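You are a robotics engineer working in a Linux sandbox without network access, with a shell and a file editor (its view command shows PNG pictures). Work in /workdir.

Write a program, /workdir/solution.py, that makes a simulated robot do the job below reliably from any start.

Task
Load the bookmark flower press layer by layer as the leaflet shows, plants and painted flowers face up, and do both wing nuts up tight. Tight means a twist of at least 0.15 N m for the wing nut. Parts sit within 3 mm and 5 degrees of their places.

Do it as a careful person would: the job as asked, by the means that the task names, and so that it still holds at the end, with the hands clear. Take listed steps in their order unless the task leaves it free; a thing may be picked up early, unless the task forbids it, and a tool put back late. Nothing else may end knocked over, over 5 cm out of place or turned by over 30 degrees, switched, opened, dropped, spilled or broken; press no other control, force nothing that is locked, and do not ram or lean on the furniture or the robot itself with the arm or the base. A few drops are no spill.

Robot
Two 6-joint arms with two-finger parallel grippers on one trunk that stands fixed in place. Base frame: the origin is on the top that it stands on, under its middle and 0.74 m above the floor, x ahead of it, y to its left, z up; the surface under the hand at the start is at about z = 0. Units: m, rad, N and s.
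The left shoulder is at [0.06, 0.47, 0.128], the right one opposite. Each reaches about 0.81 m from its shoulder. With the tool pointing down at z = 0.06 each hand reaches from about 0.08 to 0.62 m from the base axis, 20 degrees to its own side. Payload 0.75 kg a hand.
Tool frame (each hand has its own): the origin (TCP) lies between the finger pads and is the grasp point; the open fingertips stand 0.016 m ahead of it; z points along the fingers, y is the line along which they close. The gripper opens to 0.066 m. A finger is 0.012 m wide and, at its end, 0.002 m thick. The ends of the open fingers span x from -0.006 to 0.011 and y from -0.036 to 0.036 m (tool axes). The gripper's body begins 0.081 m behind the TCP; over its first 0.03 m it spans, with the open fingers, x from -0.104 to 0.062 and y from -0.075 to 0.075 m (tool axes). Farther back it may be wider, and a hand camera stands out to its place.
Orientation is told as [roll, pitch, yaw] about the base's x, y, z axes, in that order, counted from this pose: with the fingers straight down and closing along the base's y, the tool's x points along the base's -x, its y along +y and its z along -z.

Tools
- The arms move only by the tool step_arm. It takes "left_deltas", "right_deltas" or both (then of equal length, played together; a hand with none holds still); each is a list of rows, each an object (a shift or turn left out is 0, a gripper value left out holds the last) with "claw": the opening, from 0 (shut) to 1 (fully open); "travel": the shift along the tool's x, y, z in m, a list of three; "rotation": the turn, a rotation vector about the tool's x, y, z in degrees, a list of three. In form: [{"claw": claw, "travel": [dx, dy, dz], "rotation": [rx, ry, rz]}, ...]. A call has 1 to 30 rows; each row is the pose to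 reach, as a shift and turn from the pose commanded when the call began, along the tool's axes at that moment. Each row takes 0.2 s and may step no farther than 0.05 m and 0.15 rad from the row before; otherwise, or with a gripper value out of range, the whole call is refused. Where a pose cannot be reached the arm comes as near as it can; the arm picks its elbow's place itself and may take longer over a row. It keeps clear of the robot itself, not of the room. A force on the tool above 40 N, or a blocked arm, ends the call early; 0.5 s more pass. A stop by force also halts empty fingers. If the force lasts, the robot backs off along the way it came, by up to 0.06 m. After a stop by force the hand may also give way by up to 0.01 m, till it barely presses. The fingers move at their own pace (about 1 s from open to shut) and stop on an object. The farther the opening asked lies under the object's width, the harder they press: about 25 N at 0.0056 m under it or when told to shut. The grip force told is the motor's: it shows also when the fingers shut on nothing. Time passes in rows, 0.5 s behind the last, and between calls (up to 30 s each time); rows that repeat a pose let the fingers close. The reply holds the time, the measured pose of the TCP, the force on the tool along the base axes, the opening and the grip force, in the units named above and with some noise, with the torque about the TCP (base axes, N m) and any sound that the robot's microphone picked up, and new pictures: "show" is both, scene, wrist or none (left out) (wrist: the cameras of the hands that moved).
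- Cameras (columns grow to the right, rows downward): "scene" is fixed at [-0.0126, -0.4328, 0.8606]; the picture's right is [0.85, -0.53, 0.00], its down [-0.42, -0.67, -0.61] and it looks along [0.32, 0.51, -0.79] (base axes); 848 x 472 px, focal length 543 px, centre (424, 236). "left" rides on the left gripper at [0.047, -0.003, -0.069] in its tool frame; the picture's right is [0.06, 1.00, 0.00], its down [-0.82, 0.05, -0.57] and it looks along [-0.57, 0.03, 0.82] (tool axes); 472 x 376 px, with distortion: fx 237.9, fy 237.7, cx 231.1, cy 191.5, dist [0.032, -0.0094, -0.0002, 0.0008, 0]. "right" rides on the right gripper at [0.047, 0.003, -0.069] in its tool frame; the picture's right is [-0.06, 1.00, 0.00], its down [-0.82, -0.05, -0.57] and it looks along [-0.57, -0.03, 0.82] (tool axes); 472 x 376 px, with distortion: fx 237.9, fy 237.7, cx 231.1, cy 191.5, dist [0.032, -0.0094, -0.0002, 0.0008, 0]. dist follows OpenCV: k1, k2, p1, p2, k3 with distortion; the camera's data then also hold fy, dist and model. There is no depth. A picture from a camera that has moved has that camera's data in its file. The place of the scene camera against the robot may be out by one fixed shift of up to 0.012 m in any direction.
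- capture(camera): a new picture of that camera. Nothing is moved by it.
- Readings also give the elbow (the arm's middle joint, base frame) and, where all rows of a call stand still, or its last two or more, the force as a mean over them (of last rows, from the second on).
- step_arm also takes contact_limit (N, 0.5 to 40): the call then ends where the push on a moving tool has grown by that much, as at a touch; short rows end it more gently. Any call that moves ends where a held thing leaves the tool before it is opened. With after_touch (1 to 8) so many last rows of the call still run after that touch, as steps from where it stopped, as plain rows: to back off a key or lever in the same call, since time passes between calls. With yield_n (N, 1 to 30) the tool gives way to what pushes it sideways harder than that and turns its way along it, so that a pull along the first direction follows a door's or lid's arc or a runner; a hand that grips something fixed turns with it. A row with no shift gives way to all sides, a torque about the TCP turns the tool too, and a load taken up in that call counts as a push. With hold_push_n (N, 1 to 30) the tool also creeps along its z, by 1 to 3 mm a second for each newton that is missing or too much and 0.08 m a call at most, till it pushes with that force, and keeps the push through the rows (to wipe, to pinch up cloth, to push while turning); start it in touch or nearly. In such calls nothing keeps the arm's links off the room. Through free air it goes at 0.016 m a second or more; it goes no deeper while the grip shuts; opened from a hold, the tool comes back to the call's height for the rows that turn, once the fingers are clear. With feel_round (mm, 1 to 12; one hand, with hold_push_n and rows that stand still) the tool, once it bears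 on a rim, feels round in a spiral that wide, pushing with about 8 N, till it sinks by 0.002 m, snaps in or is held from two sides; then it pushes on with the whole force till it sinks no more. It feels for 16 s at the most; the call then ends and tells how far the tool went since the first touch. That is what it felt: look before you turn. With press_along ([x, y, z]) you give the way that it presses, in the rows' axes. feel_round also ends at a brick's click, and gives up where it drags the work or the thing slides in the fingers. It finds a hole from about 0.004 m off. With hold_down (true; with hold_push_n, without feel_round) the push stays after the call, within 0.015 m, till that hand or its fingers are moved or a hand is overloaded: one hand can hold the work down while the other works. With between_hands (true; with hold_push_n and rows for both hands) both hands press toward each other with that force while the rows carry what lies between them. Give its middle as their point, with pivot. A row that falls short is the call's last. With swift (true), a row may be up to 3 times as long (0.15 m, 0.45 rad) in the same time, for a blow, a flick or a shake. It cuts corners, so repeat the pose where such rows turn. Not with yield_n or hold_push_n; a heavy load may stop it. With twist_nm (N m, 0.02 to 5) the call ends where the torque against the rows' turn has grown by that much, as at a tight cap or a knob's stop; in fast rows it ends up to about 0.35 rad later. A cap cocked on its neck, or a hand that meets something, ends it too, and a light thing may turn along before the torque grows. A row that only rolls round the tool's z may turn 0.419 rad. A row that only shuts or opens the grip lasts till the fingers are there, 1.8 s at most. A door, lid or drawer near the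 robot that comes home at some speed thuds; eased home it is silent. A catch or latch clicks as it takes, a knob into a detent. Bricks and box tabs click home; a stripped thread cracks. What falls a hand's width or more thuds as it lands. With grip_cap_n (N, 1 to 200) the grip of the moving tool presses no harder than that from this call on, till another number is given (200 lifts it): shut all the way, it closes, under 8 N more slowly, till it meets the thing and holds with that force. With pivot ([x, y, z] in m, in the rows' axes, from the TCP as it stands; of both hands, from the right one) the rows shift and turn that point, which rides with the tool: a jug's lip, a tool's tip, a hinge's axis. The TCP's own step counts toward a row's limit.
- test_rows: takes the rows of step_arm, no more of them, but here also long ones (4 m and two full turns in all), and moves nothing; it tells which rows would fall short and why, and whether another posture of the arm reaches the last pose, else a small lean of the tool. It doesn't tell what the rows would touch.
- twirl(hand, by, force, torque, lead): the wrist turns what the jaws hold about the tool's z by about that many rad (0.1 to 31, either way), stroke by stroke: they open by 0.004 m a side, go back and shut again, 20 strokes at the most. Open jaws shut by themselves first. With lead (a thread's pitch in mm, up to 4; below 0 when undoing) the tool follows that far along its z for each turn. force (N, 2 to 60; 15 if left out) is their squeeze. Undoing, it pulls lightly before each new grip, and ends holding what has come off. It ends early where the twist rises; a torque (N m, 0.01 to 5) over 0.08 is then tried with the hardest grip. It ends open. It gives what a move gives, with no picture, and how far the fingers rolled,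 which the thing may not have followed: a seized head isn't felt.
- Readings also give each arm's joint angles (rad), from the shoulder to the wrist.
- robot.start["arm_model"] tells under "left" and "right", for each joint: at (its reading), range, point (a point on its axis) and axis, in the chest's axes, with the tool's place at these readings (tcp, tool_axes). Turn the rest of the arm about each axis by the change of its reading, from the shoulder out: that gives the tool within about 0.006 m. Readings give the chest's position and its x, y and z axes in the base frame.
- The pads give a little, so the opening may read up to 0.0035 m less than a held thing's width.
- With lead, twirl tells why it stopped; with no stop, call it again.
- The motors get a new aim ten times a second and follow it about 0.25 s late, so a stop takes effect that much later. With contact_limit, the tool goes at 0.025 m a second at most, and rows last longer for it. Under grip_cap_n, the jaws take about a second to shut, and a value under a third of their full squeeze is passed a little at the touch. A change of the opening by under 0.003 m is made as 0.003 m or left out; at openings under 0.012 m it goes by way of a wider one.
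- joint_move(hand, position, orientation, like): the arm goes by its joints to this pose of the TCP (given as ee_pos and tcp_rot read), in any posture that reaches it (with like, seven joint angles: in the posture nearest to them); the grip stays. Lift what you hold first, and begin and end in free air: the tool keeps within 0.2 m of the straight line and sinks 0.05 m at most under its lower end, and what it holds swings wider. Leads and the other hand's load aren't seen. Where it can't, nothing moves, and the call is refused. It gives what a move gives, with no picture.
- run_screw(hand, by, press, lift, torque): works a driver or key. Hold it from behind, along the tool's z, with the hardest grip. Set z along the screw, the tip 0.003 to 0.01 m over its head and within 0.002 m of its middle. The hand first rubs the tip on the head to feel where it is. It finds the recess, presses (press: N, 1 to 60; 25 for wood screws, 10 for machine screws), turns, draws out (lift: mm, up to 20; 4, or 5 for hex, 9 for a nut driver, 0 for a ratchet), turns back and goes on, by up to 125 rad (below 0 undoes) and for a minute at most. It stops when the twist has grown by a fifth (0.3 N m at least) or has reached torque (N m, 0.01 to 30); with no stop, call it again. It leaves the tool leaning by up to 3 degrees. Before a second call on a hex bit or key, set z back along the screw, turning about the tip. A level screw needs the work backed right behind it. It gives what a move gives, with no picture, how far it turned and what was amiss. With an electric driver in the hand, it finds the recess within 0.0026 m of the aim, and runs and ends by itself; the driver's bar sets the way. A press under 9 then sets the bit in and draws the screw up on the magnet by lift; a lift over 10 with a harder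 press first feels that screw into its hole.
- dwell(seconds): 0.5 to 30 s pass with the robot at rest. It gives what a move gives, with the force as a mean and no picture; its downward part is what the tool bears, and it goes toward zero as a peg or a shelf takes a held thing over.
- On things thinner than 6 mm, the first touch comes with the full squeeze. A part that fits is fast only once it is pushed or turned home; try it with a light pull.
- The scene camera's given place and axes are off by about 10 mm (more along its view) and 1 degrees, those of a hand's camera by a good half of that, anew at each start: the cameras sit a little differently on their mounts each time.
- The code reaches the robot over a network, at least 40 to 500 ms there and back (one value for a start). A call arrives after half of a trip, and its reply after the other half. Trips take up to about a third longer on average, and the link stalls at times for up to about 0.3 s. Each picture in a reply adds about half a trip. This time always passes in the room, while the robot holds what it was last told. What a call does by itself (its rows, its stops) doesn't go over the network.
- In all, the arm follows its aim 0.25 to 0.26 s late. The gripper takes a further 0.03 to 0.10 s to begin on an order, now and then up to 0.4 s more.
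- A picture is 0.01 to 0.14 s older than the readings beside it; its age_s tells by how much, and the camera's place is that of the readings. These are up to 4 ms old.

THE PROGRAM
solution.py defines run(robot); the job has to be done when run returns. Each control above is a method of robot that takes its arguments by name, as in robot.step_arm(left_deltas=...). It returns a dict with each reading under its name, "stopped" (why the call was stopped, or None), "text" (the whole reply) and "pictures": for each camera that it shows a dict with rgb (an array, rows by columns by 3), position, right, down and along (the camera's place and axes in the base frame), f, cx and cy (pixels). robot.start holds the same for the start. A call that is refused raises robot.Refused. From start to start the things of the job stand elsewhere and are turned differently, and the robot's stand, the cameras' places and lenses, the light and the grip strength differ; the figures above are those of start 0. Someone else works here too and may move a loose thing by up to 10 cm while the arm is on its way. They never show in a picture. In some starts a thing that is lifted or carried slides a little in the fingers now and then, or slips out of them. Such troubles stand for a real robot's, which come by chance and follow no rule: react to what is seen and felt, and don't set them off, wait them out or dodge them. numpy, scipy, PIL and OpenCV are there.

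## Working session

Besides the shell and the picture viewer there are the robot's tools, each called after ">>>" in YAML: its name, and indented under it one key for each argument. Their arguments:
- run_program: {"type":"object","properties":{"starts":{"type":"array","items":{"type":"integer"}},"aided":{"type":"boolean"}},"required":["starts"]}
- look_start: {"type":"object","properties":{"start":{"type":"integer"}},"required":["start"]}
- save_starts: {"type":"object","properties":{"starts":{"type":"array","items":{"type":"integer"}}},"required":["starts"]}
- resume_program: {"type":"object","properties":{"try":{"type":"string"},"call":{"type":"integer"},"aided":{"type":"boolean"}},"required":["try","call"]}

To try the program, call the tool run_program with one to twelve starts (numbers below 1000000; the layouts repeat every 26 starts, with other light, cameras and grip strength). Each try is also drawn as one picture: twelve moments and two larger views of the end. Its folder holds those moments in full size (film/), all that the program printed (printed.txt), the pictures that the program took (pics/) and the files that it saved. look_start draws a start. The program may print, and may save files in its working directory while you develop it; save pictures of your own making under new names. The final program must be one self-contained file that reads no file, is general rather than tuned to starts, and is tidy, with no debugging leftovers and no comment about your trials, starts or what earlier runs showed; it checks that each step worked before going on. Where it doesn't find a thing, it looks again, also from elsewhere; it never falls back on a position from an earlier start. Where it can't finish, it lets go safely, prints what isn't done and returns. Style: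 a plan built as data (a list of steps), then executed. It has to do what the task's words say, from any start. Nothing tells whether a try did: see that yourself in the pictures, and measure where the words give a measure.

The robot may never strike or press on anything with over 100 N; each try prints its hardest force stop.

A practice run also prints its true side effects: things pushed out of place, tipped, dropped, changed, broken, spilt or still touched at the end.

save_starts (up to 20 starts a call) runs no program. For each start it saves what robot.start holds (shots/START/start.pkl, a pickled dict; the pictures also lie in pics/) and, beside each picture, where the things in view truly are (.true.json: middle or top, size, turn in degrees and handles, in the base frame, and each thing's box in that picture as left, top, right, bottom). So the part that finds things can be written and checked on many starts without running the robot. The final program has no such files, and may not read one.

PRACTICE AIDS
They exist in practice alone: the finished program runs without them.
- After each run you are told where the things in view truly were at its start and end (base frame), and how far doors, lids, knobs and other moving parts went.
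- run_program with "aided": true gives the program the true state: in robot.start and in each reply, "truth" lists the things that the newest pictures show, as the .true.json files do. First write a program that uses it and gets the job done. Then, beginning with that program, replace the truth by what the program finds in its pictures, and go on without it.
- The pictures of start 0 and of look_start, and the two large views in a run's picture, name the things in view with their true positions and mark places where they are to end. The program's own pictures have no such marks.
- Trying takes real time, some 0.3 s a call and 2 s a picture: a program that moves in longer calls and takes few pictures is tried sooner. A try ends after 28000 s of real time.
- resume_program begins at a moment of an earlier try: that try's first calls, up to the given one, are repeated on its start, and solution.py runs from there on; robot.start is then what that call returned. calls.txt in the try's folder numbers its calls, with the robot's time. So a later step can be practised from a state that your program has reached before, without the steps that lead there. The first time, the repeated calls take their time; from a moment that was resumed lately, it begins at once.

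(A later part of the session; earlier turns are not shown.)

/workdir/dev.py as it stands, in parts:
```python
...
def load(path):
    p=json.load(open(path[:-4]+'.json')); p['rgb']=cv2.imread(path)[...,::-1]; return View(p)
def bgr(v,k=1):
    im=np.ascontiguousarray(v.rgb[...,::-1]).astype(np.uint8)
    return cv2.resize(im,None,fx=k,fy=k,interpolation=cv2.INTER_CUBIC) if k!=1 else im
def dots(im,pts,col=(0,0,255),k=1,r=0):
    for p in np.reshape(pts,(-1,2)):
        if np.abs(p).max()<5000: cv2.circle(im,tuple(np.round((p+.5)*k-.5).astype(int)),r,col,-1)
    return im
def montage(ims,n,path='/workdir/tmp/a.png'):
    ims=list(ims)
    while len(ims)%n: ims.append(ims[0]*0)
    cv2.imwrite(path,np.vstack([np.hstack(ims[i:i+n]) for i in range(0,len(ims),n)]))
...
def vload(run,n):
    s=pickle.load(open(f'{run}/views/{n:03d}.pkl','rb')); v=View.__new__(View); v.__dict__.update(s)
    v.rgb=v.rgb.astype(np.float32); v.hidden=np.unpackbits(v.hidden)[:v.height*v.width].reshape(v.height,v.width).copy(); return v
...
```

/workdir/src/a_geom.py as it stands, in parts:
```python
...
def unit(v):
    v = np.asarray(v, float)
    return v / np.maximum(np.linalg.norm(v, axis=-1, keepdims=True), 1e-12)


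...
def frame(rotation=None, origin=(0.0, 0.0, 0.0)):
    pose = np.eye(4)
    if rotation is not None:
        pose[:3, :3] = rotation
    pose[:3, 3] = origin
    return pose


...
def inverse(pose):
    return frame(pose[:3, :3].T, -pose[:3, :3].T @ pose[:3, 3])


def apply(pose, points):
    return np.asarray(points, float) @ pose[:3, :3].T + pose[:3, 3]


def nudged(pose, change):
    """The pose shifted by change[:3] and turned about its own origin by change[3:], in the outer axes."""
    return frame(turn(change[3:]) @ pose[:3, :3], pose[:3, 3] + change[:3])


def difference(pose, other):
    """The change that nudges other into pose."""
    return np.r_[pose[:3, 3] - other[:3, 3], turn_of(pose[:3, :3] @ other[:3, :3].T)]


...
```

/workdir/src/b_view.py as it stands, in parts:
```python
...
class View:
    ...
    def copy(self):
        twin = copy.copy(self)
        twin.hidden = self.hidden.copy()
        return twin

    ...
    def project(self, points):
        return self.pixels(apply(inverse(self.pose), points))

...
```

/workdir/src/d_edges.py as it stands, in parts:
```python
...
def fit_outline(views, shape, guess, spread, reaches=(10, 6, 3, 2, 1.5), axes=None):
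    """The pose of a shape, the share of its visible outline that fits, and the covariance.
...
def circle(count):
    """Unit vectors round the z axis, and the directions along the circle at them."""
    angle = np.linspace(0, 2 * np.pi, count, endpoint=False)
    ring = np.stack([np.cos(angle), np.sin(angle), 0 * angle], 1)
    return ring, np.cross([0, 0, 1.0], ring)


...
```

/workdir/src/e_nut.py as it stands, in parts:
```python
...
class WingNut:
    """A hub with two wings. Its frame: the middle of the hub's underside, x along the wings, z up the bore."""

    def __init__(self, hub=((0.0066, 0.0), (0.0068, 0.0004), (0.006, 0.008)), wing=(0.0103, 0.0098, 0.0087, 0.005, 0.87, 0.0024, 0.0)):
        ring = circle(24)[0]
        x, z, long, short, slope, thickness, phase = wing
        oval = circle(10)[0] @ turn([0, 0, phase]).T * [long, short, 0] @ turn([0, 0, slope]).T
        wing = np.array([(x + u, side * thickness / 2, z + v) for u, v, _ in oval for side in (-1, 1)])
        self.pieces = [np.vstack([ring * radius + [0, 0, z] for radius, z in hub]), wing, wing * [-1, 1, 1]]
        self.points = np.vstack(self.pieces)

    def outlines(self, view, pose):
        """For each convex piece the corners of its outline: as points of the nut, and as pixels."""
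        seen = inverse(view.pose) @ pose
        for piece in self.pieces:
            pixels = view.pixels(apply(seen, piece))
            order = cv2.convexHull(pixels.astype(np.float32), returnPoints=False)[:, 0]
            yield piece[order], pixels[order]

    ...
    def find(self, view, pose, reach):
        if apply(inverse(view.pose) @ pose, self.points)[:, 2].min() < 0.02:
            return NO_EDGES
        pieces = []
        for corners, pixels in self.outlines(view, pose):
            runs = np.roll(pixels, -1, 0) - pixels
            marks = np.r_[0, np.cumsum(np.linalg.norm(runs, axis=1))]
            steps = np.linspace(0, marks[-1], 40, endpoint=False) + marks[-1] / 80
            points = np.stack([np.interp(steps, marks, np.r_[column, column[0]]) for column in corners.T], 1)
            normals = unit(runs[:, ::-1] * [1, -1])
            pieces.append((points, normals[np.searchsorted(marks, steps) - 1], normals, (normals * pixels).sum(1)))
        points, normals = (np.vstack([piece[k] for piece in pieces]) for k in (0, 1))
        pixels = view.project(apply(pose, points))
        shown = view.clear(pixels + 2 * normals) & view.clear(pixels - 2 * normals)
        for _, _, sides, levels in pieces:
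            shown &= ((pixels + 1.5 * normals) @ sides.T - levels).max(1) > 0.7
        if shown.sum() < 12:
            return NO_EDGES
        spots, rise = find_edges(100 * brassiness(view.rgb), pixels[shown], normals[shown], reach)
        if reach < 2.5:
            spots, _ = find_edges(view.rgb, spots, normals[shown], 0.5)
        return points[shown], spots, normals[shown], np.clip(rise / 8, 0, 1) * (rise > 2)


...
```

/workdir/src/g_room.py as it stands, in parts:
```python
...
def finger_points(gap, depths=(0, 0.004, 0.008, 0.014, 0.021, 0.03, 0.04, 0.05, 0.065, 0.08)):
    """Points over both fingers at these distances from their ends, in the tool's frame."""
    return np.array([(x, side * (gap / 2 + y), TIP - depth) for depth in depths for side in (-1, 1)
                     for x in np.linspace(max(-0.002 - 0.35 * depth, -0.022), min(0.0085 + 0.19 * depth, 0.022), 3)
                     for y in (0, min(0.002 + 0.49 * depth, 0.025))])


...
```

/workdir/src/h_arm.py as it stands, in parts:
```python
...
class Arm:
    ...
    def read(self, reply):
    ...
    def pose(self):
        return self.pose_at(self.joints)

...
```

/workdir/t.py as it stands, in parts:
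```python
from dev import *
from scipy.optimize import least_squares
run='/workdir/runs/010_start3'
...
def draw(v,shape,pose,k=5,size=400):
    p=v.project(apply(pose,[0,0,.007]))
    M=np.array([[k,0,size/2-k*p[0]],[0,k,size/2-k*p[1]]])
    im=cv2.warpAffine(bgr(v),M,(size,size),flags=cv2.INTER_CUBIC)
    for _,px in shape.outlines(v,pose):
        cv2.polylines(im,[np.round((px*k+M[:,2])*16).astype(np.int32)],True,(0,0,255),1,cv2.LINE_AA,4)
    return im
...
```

View /workdir/tmp/a.png

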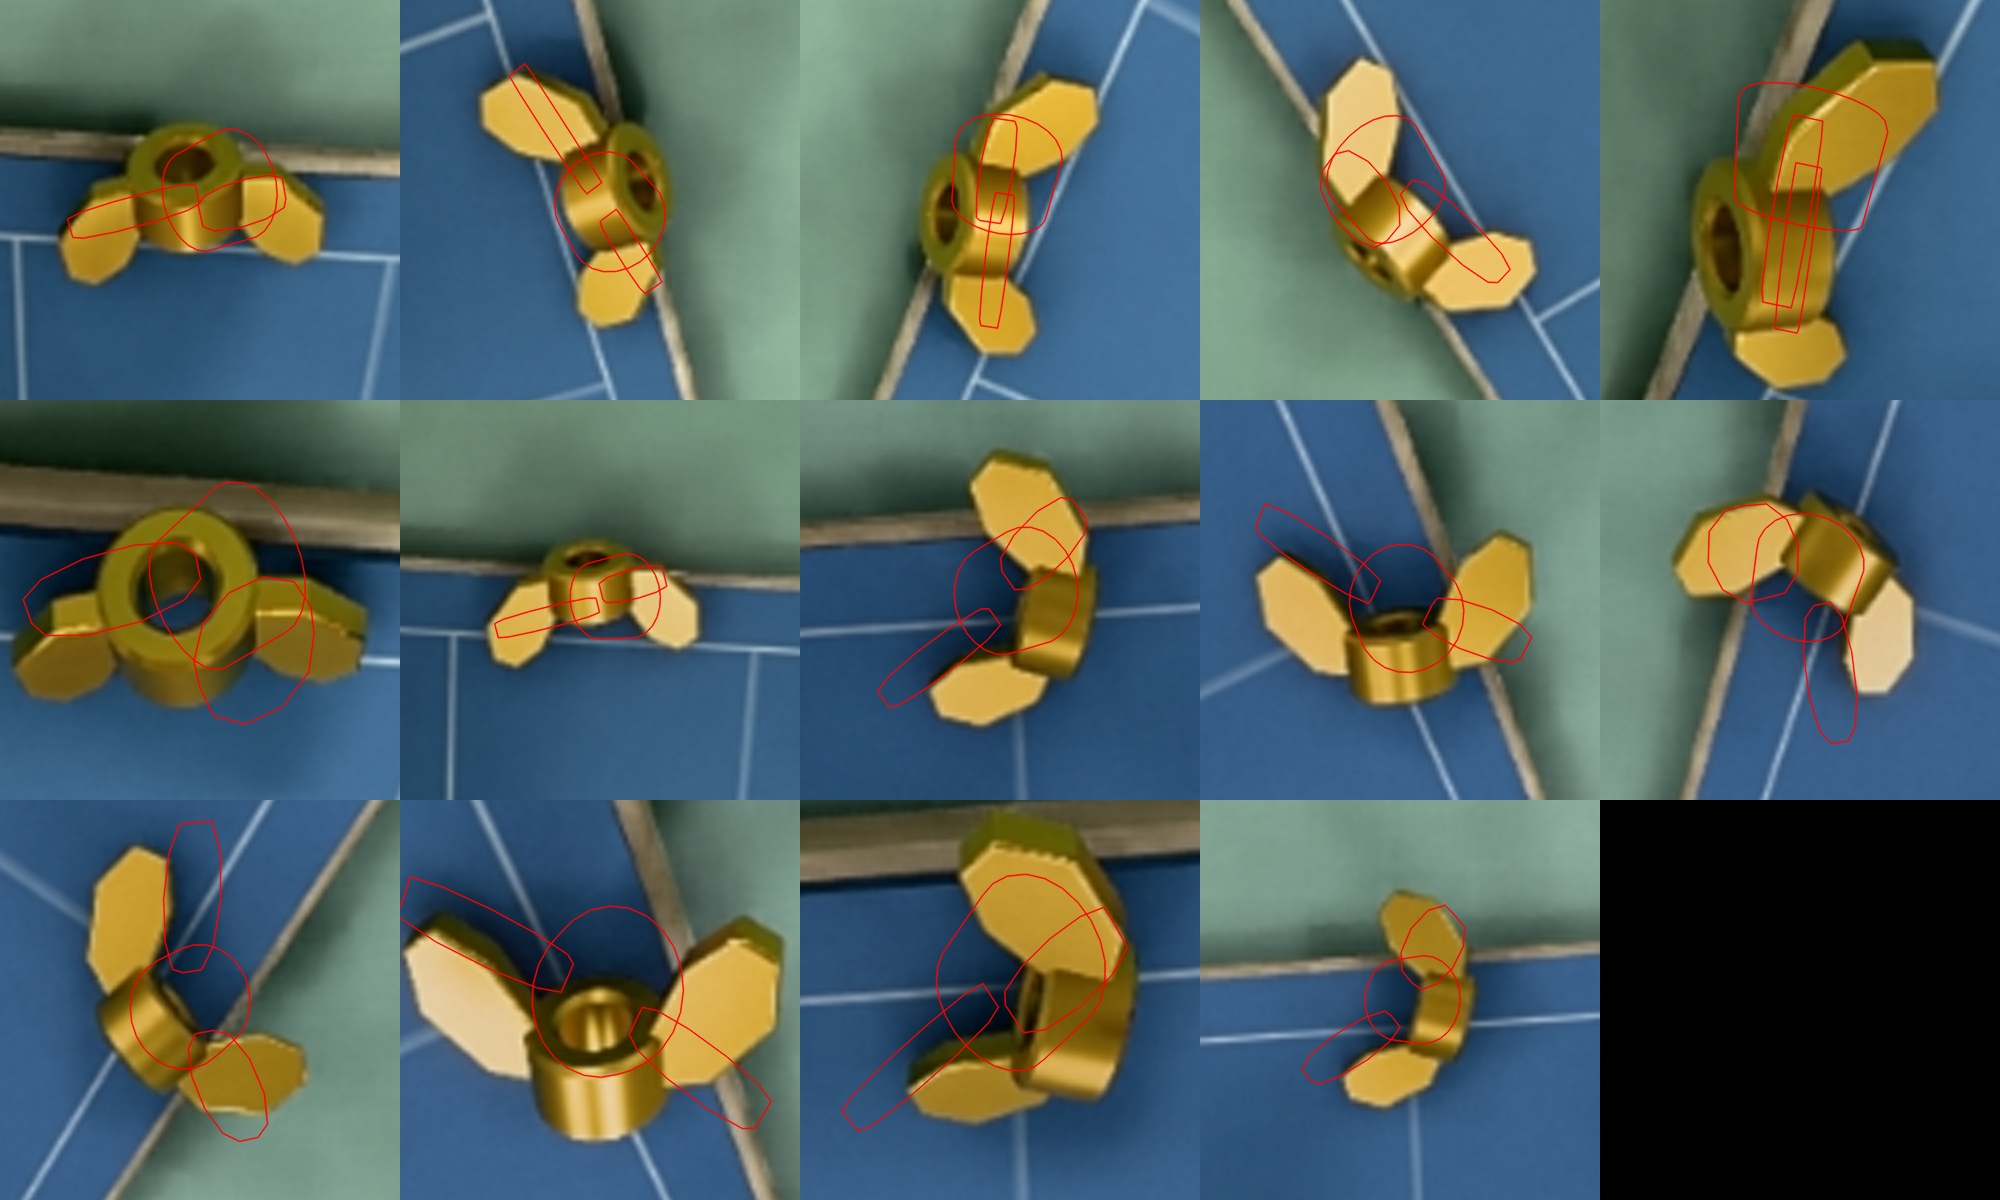

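```bash
cd /workdir && sed -i 's/find_edges(100 \* brassiness/find_edges(-100 * brassiness/' src/e_nut.py && time python t.py
```

```text
(0.5588235294117647, array([[ 0.1565, -0.4965,  0.8538, -0.161 ],
       [-0.9874, -0.1004,  0.1226,  0.0708],
       [ 0.0249, -0.8622, -0.5059,  0.0177],
       [ 0.    ,  0.    ,  0.    ,  1.    ]]))
(0.4983388704318937, array([[ 0.9258,  0.2506, -0.283 , -0.1487],
       [-0.2844, -0.0311, -0.9582, -0.0899],
       [-0.2489,  0.9676,  0.0424,  0.0141],
       [ 0.    ,  0.    ,  0.    ,  1.    ]]))
real	0m5.408s
user	0m5.369s
sys	0m0.256s
```

View /workdir/tmp/a.png

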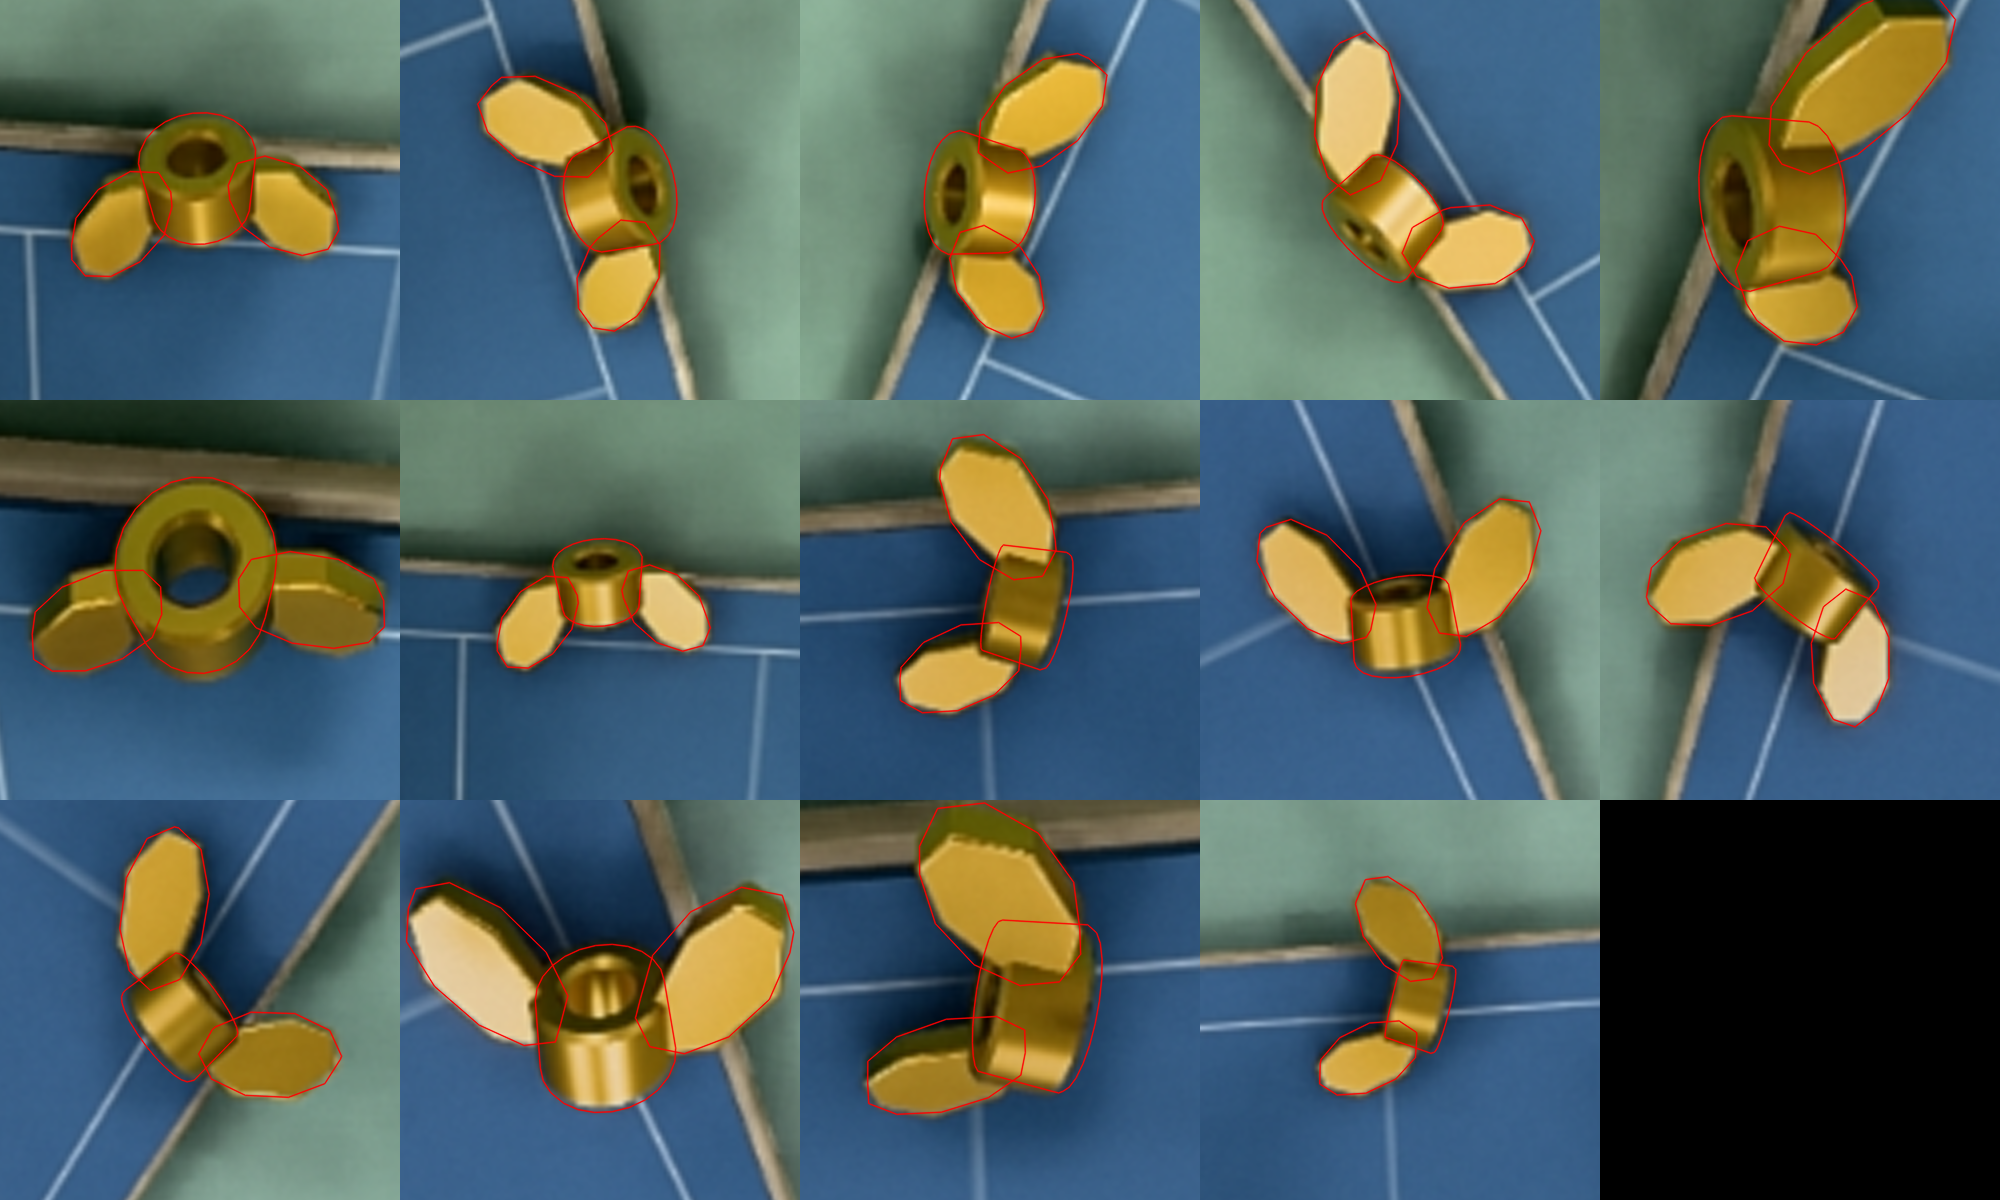

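```bash
cd /workdir && cat > t1.py <<'E'
from dev import *
run='/workdir/runs/010_start3'
P=pickle.load(open('tmp/nutP.pkl','rb'))
ims=[]
for n,i in ((1,12),(1,9),(0,4),(1,11)):
    v=vload(run,i); pose=P[n]
    eye=apply(inverse(pose),v.pose[:3,3]); print(eye)
    X,Z=np.meshgrid(np.arange(-19,19,.04),np.arange(20,-2,-.04))
    px=v.project(apply(pose,np.stack([X,X*0+np.sign(eye[1])*1.2,Z],-1)*1e-3)).astype(np.float32)
    im=cv2.remap(bgr(v),px[...,0],px[...,1],cv2.INTER_CUBIC)
    for x in range(-18,19,2):
        for z in range(0,20,2): cv2.circle(im,(int((x+19)*25),int((20-z)*25)),2 if (x%10 or z%10) else 4,(0,0,255),-1)
    ims.append(im)
montage(ims,2)
E
python t1.py
```

```text
[-0.0224  0.0748  0.0713]
[-0.0307  0.1149  0.0458]
[-0.0206 -0.1148 -0.0353]
[-0.0046  0.1219  0.0321]
```

View /workdir/tmp/a.png

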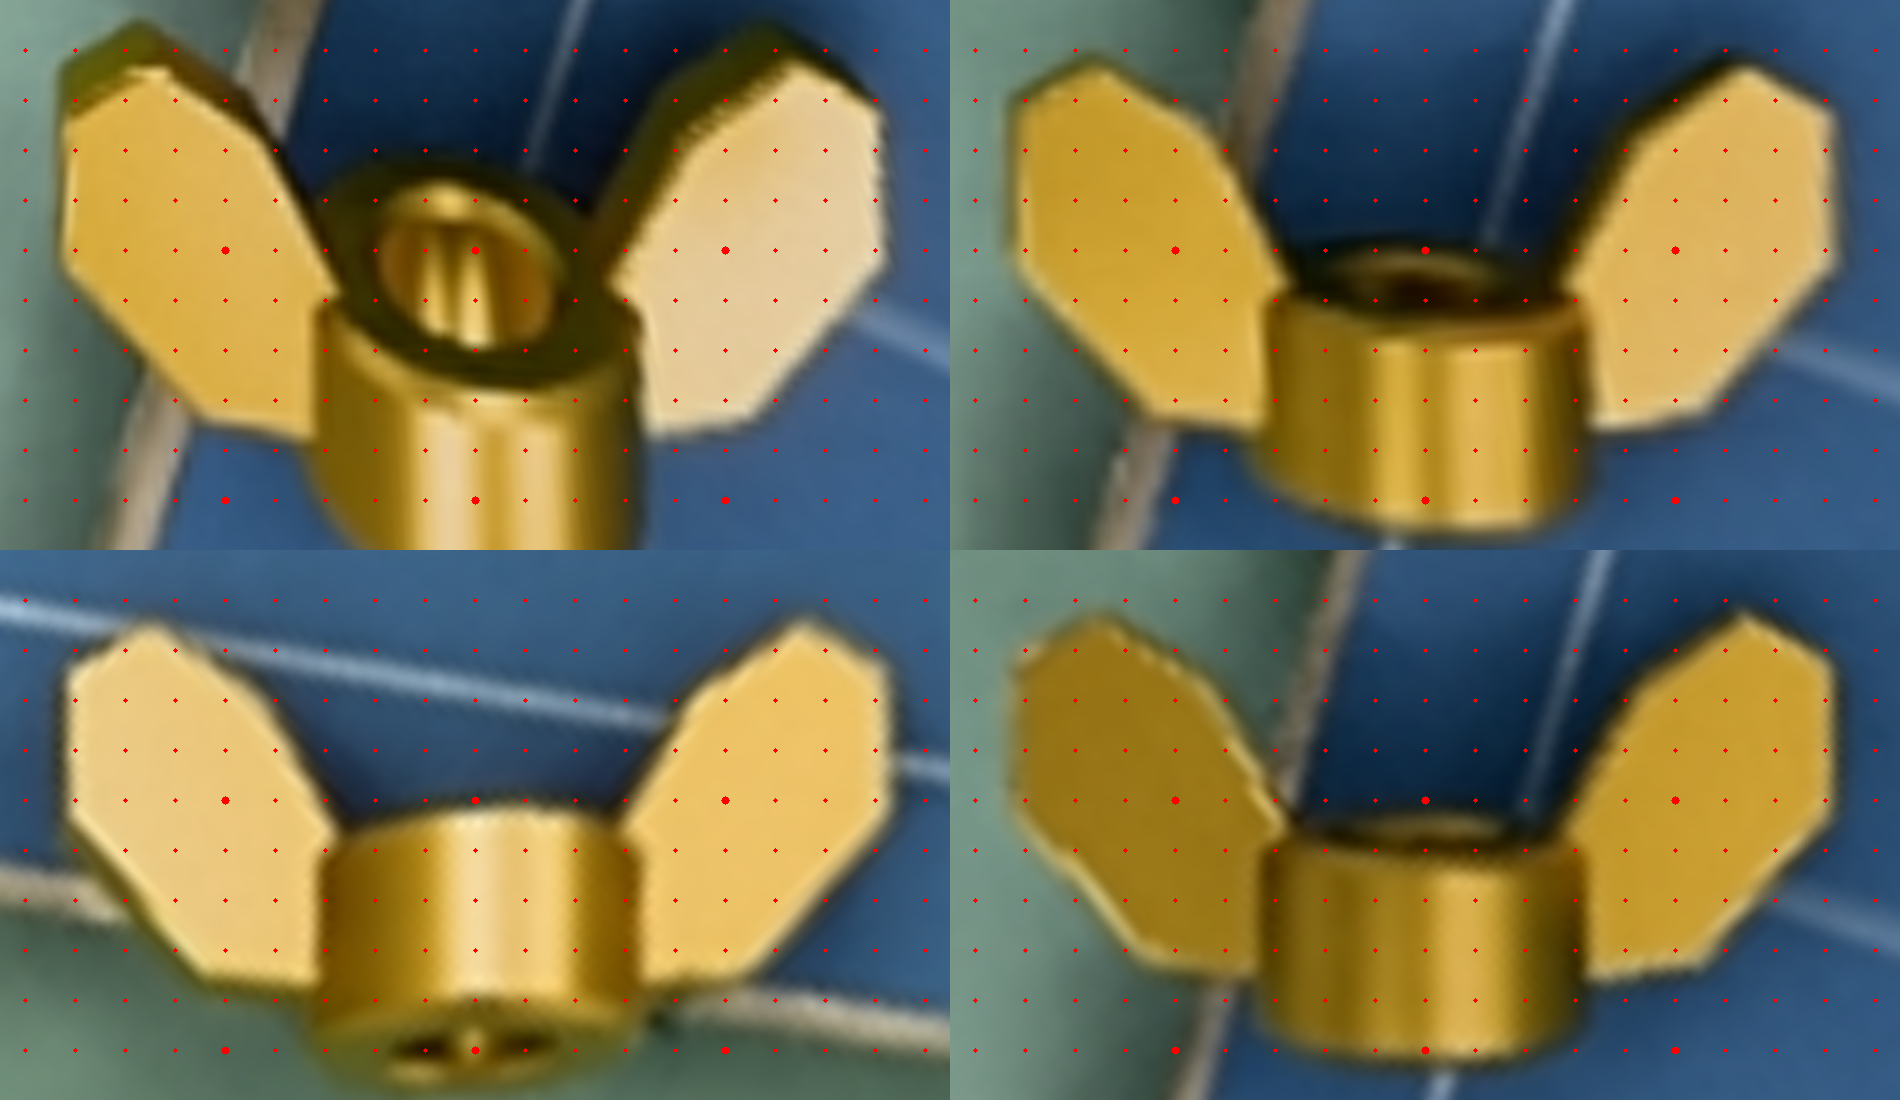

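```bash
cd /workdir && python - <<'E'
import re
s=open('src/e_nut.py').read()
a=s.index("    def __init__"); b=s.index("    def outlines")
s=s[:a]+'''    HUB = np.array([(6.5, 0.0), (6.9, 0.4), (6.3, 7.6), (5.9, 8.0)]) / 1000
    WING = np.array([(5.4, 2.0), (11.0, 2.7), (16.5, 8.7), (16.5, 14.9), (13.0, 17.0), (8.6, 14.1), (5.4, 7.9)]) / 1000
    THICKNESS = 0.0026

    def __init__(self):
        wing = np.array([(x, side * self.THICKNESS / 2, z) for x, z in self.WING for side in (-1, 1)])
        self.pieces = [np.vstack([circle(20)[0] * radius + [0, 0, z] for radius, z in self.HUB]), wing, wing * [-1, 1, 1]]
        self.points = np.vstack(self.pieces)

'''+s[b:]
open('src/e_nut.py','w').write(s)
E
cat > t2.py <<'E'
from dev import *
from scipy.optimize import least_squares
exec(open('t.py').read().split('rots=')[0].split('from scipy.optimize import least_squares')[1])
P=pickle.load(open('tmp/nutP.pkl','rb'))
P=[p@frame(None,(0,0,.0005)) for p in P]
def make(x):
    n=WingNut.__new__(WingNut)
    n.HUB=np.array([(x[0]-.4,0),(x[0],.4),(x[1],x[2]-.4),(x[1]-.4,x[2])])/1e3
    n.WING=np.array([(5.4,x[3]),(x[4],x[5]),(x[6],x[7]),(x[8],x[9]),(x[10],x[11]),(x[12],x[13]),(5.4,x[14])])/1e3
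    n.THICKNESS=x[15]/1e3; n.__init__(); return n
x=np.array([6.9,6.3,8,2,11,2.7,16.5,8.7,16.5,14.9,13,17,8.6,14.1,7.9,2.6]); x0=x.copy()
for it in range(3):
    n=make(x)
    P=[fit_outline(vs,n,p,np.array([.005]*3+[.3]*3),(3,2,2))[0] for vs,p in zip(V,P)]
    PV=[(v,fit_outline([v],n,p,np.array([.0003]*3+[.003]*3),(2,2))[0]) for vs,p in zip(V,P) for v in vs]
    F=[n.find(v,p,2) for v,p in PV]
    def res(y):
        m=make(y[:16]); out=[]
        for k,((v,p),f) in enumerate(zip(PV,F)):
            p=p@nudged(np.eye(4),y[16+6*(k//7):22+6*(k//7)]*1e-3)
            d=[]
            for _,px in m.outlines(v,p):
                nn=unit((np.roll(px,-1,0)-px)[:,::-1]*[1,-1]); d.append((f[1]@nn.T-(nn*px).sum(1)).max(1))
            out.append(np.min(d,0)*f[3])
        return np.r_[np.concatenate(out),(y[:16]-x0)*.5]
    r=least_squares(res,np.r_[x,np.zeros(12)],loss='cauchy',f_scale=.4,diff_step=None,x_scale=1,max_nfev=15)
    x=r.x[:16]; print(x.round(2),np.median(np.abs(r.fun)))
    P=[p@nudged(np.eye(4),r.x[16+6*k:22+6*k]*1e-3) for k,p in enumerate(P)]
n=make(x)
for vs,p in zip(V,P):
    print(p)
    for v in vs:
        q,sh,cov=fit_outline([v],n,p,np.array([.005]*3+[.3]*3),(3,2,2)); print('%.2f'%sh,difference(q,p)*1e3, np.sqrt(np.diag(cov))*1e3)
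pickle.dump(P,open('tmp/nutP2.pkl','wb'))
montage([draw(v,n,p,4) for vs,p in zip(V,P) for v in vs],5)
E
time python t2.py
```

```text
[ 6.8   6.8   7.58  2.02 10.87  2.84 16.39  8.92 16.29 14.78 13.05 16.52  8.72 13.68  7.78  2.97] 0.17785037989253283
[ 6.77  6.84  7.56  2.   10.95  2.96 16.34  8.91 16.25 14.69 13.08 16.52  8.76 13.7   7.78  2.98] 0.18583821145256252
[ 6.75  6.85  7.56  1.98 10.96  2.98 16.34  8.92 16.24 14.7  13.08 16.52  8.8  13.74  7.84  2.97] 0.18312696715696575
[[ 0.1569 -0.4693  0.869  -0.1608]
 [-0.9876 -0.0769  0.1368  0.0708]
 [ 0.0026 -0.8797 -0.4756  0.0174]
 [ 0.      0.      0.      1.    ]]
0.90 [ 0.0525 -0.0103 -0.0918  3.328   0.6056  1.87  ] [ 0.1929  0.2392  0.8276 30.9343 23.0031 10.3144]
0.90 [ 0.0652  0.1953 -0.6906  2.4752 -0.5992 -4.1794] [ 0.1352  0.26    0.9354 32.3894 25.5072 10.334 ]
0.99 [ 0.0712 -0.1387 -0.4799 -6.4357  3.825  -0.0486] [ 0.1246  0.2299  0.8924 32.0926 24.1844  8.7774]
0.89 [-0.047  -0.1468 -0.0989  5.9241 -2.9951 -1.6168] [ 0.1599  0.2017  0.7749 34.4061 22.9166 10.769 ]
0.89 [-0.1372  0.2303  0.424   6.4008  2.8479  2.4914] [ 0.1496  0.3415  0.6429 16.2441 15.8383  7.9234]
0.93 [-0.1278  0.0392  0.2071  4.5959  1.7412  3.2725] [ 0.286   0.1569  0.479  14.7555 12.4469 10.545 ]
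0.85 [ 0.1367  0.0304 -0.7042  4.8004 -5.7878  0.1339] [ 0.164   0.3498  1.2761 63.3221 34.7433 12.6548]
[[ 0.9253  0.2456 -0.2891 -0.149 ]
 [-0.2771 -0.0828 -0.9573 -0.0906]
 [-0.259   0.9658 -0.0085  0.0146]
 [ 0.      0.      0.      1.    ]]
0.84 [  0.283   -0.0171  -1.4642 -11.6761 -20.0085   9.9911] [ 0.3193  0.1031  1.2253 26.6156 24.7035 11.7091]
0.80 [  0.0831   0.032    0.2335  27.3235 -19.5392 -10.943 ] [ 0.1898  0.2939  1.1546 32.6372 46.8102 15.0376]
0.85 [-0.0569 -0.1115 -0.2144 -5.4243 -7.064   2.9236] [ 0.1687  0.2938  1.1622 23.0207 30.8466 12.3574]
0.88 [  0.04    -0.032    0.1071   3.5569 -38.1956  -2.4086] [ 0.1786  0.197   0.8938 41.3925 95.4898 16.6455]
0.97 [-0.0497 -0.1512  0.1602 -0.5052  6.1567 -0.2693] [ 0.2119  0.3309  0.5037 18.8098 23.6261 17.3118]
0.96 [  0.1273   0.1054  -0.3047 -10.3797   0.3518   4.6637] [ 0.4155  0.0839  0.5838 17.7772  9.884   8.7625]
0.97 [ 0.0151  0.0173  0.592   3.3381 -2.085   3.3442] [ 0.2319  0.1271  1.5984 32.3225 53.7005 13.9968]
real	0m5.443s
user	0m7.657s
sys	0m0.284s
```

View /workdir/tmp/a.png

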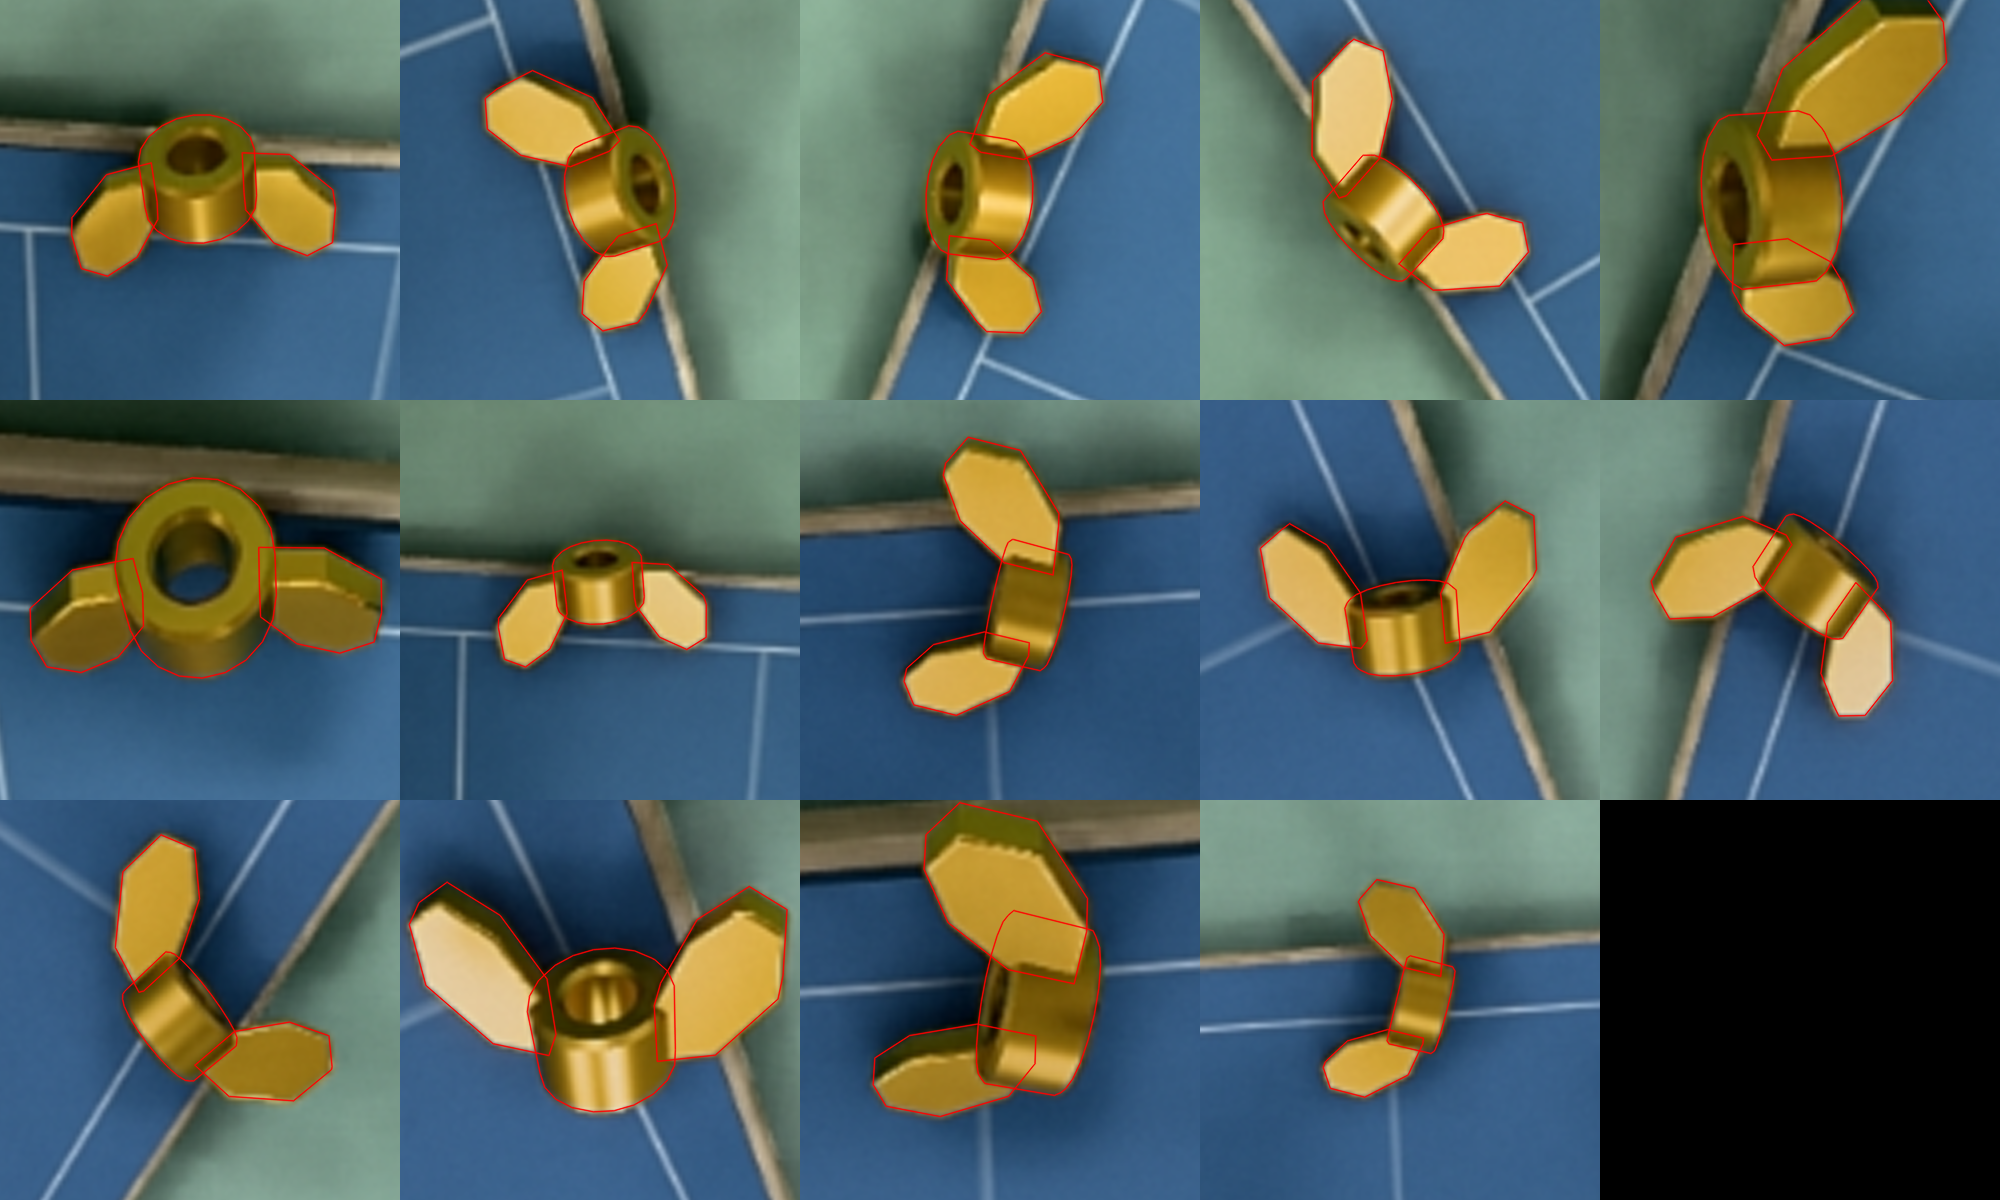

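```bash
cd /workdir && python - <<'E'
s=open('src/e_nut.py').read()
a=s.index("    HUB ="); b=s.index("    def __init__")
s=s[:a]+'''    HUB = np.array([(6.4, 0.0), (6.75, 0.4), (6.75, 7.2), (6.4, 7.6)]) / 1000
    WING = np.array([(5.4, 2.0), (10.95, 2.95), (16.35, 8.9), (16.3, 14.7), (13.1, 16.55), (8.8, 13.75), (5.4, 7.85)]) / 1000
    THICKNESS = 0.003

'''+s[b:]
open('src/e_nut.py','w').write(s)
E
cat > t1.py <<'E'
from dev import *
run='/workdir/runs/010_start3'
R,gap=pickle.load(open(run+'/R.pkl','rb'))
v=vload(run,16); k=4
im=bgr(v,k); im=np.uint8(255*(im/255.)**.6); im0=im.copy()
for lo,hi in (((-0.036, -0.075, -0.111), (0.036, 0.075, -0.081)),((0.035, -0.016, -0.095), (0.064, 0.016, -0.06)),((-0.118, -0.026, -0.16), (-0.04, 0.026, -0.1)),((-0.04, -0.04, -0.24), (0.04, 0.04, -0.111))):
    c=np.array(list(itertools.product(*zip(lo,hi))))
    for a in c:
        for b in c:
            if (a!=b).sum()==1: dots(im,v.project(apply(R,np.linspace(a,b,60))),k=k,r=1)
dots(im,v.project(apply(R,finger_points(gap))),(0,255,0),k=k,r=2)
montage([im0[:800,500:1450],im[:800,500:1450]],2)
E
python t1.py
```

```text
(no output)
```

View /workdir/tmp/a.png

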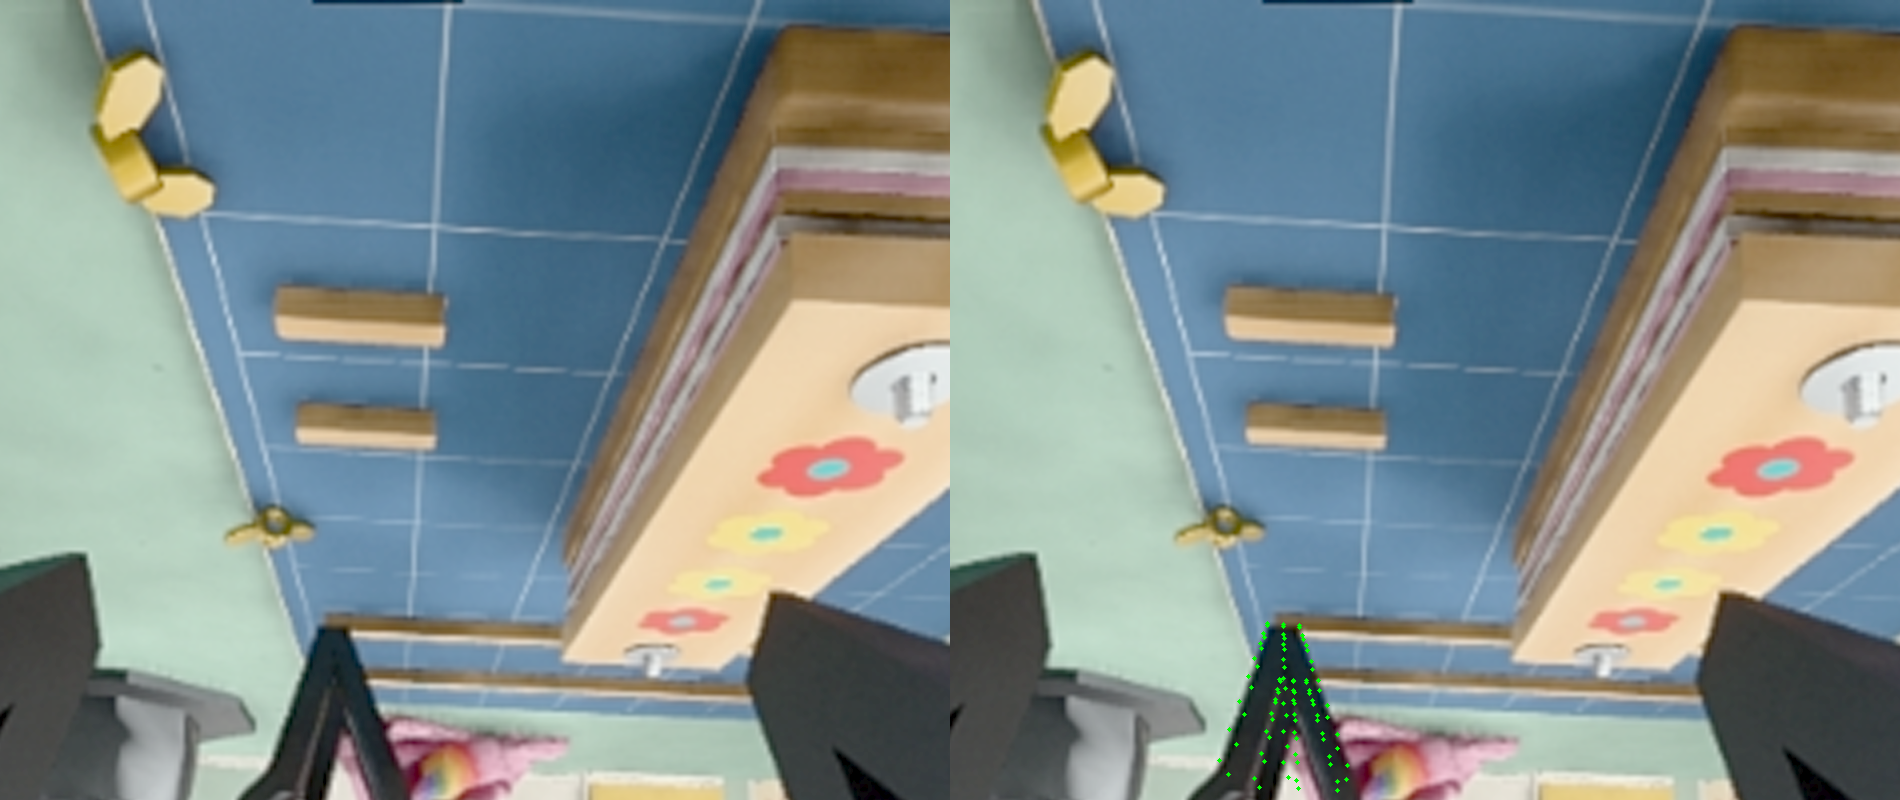

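```bash
cd /workdir && sed -i 's/im0\[:800,500:1450\],im\[:800,500:1450\]/im0[600:1500,400:1400][::-1,::-1],im[600:1500,400:1400][::-1,::-1]/' t1.py && python t1.py
```

```text
(no output)
```

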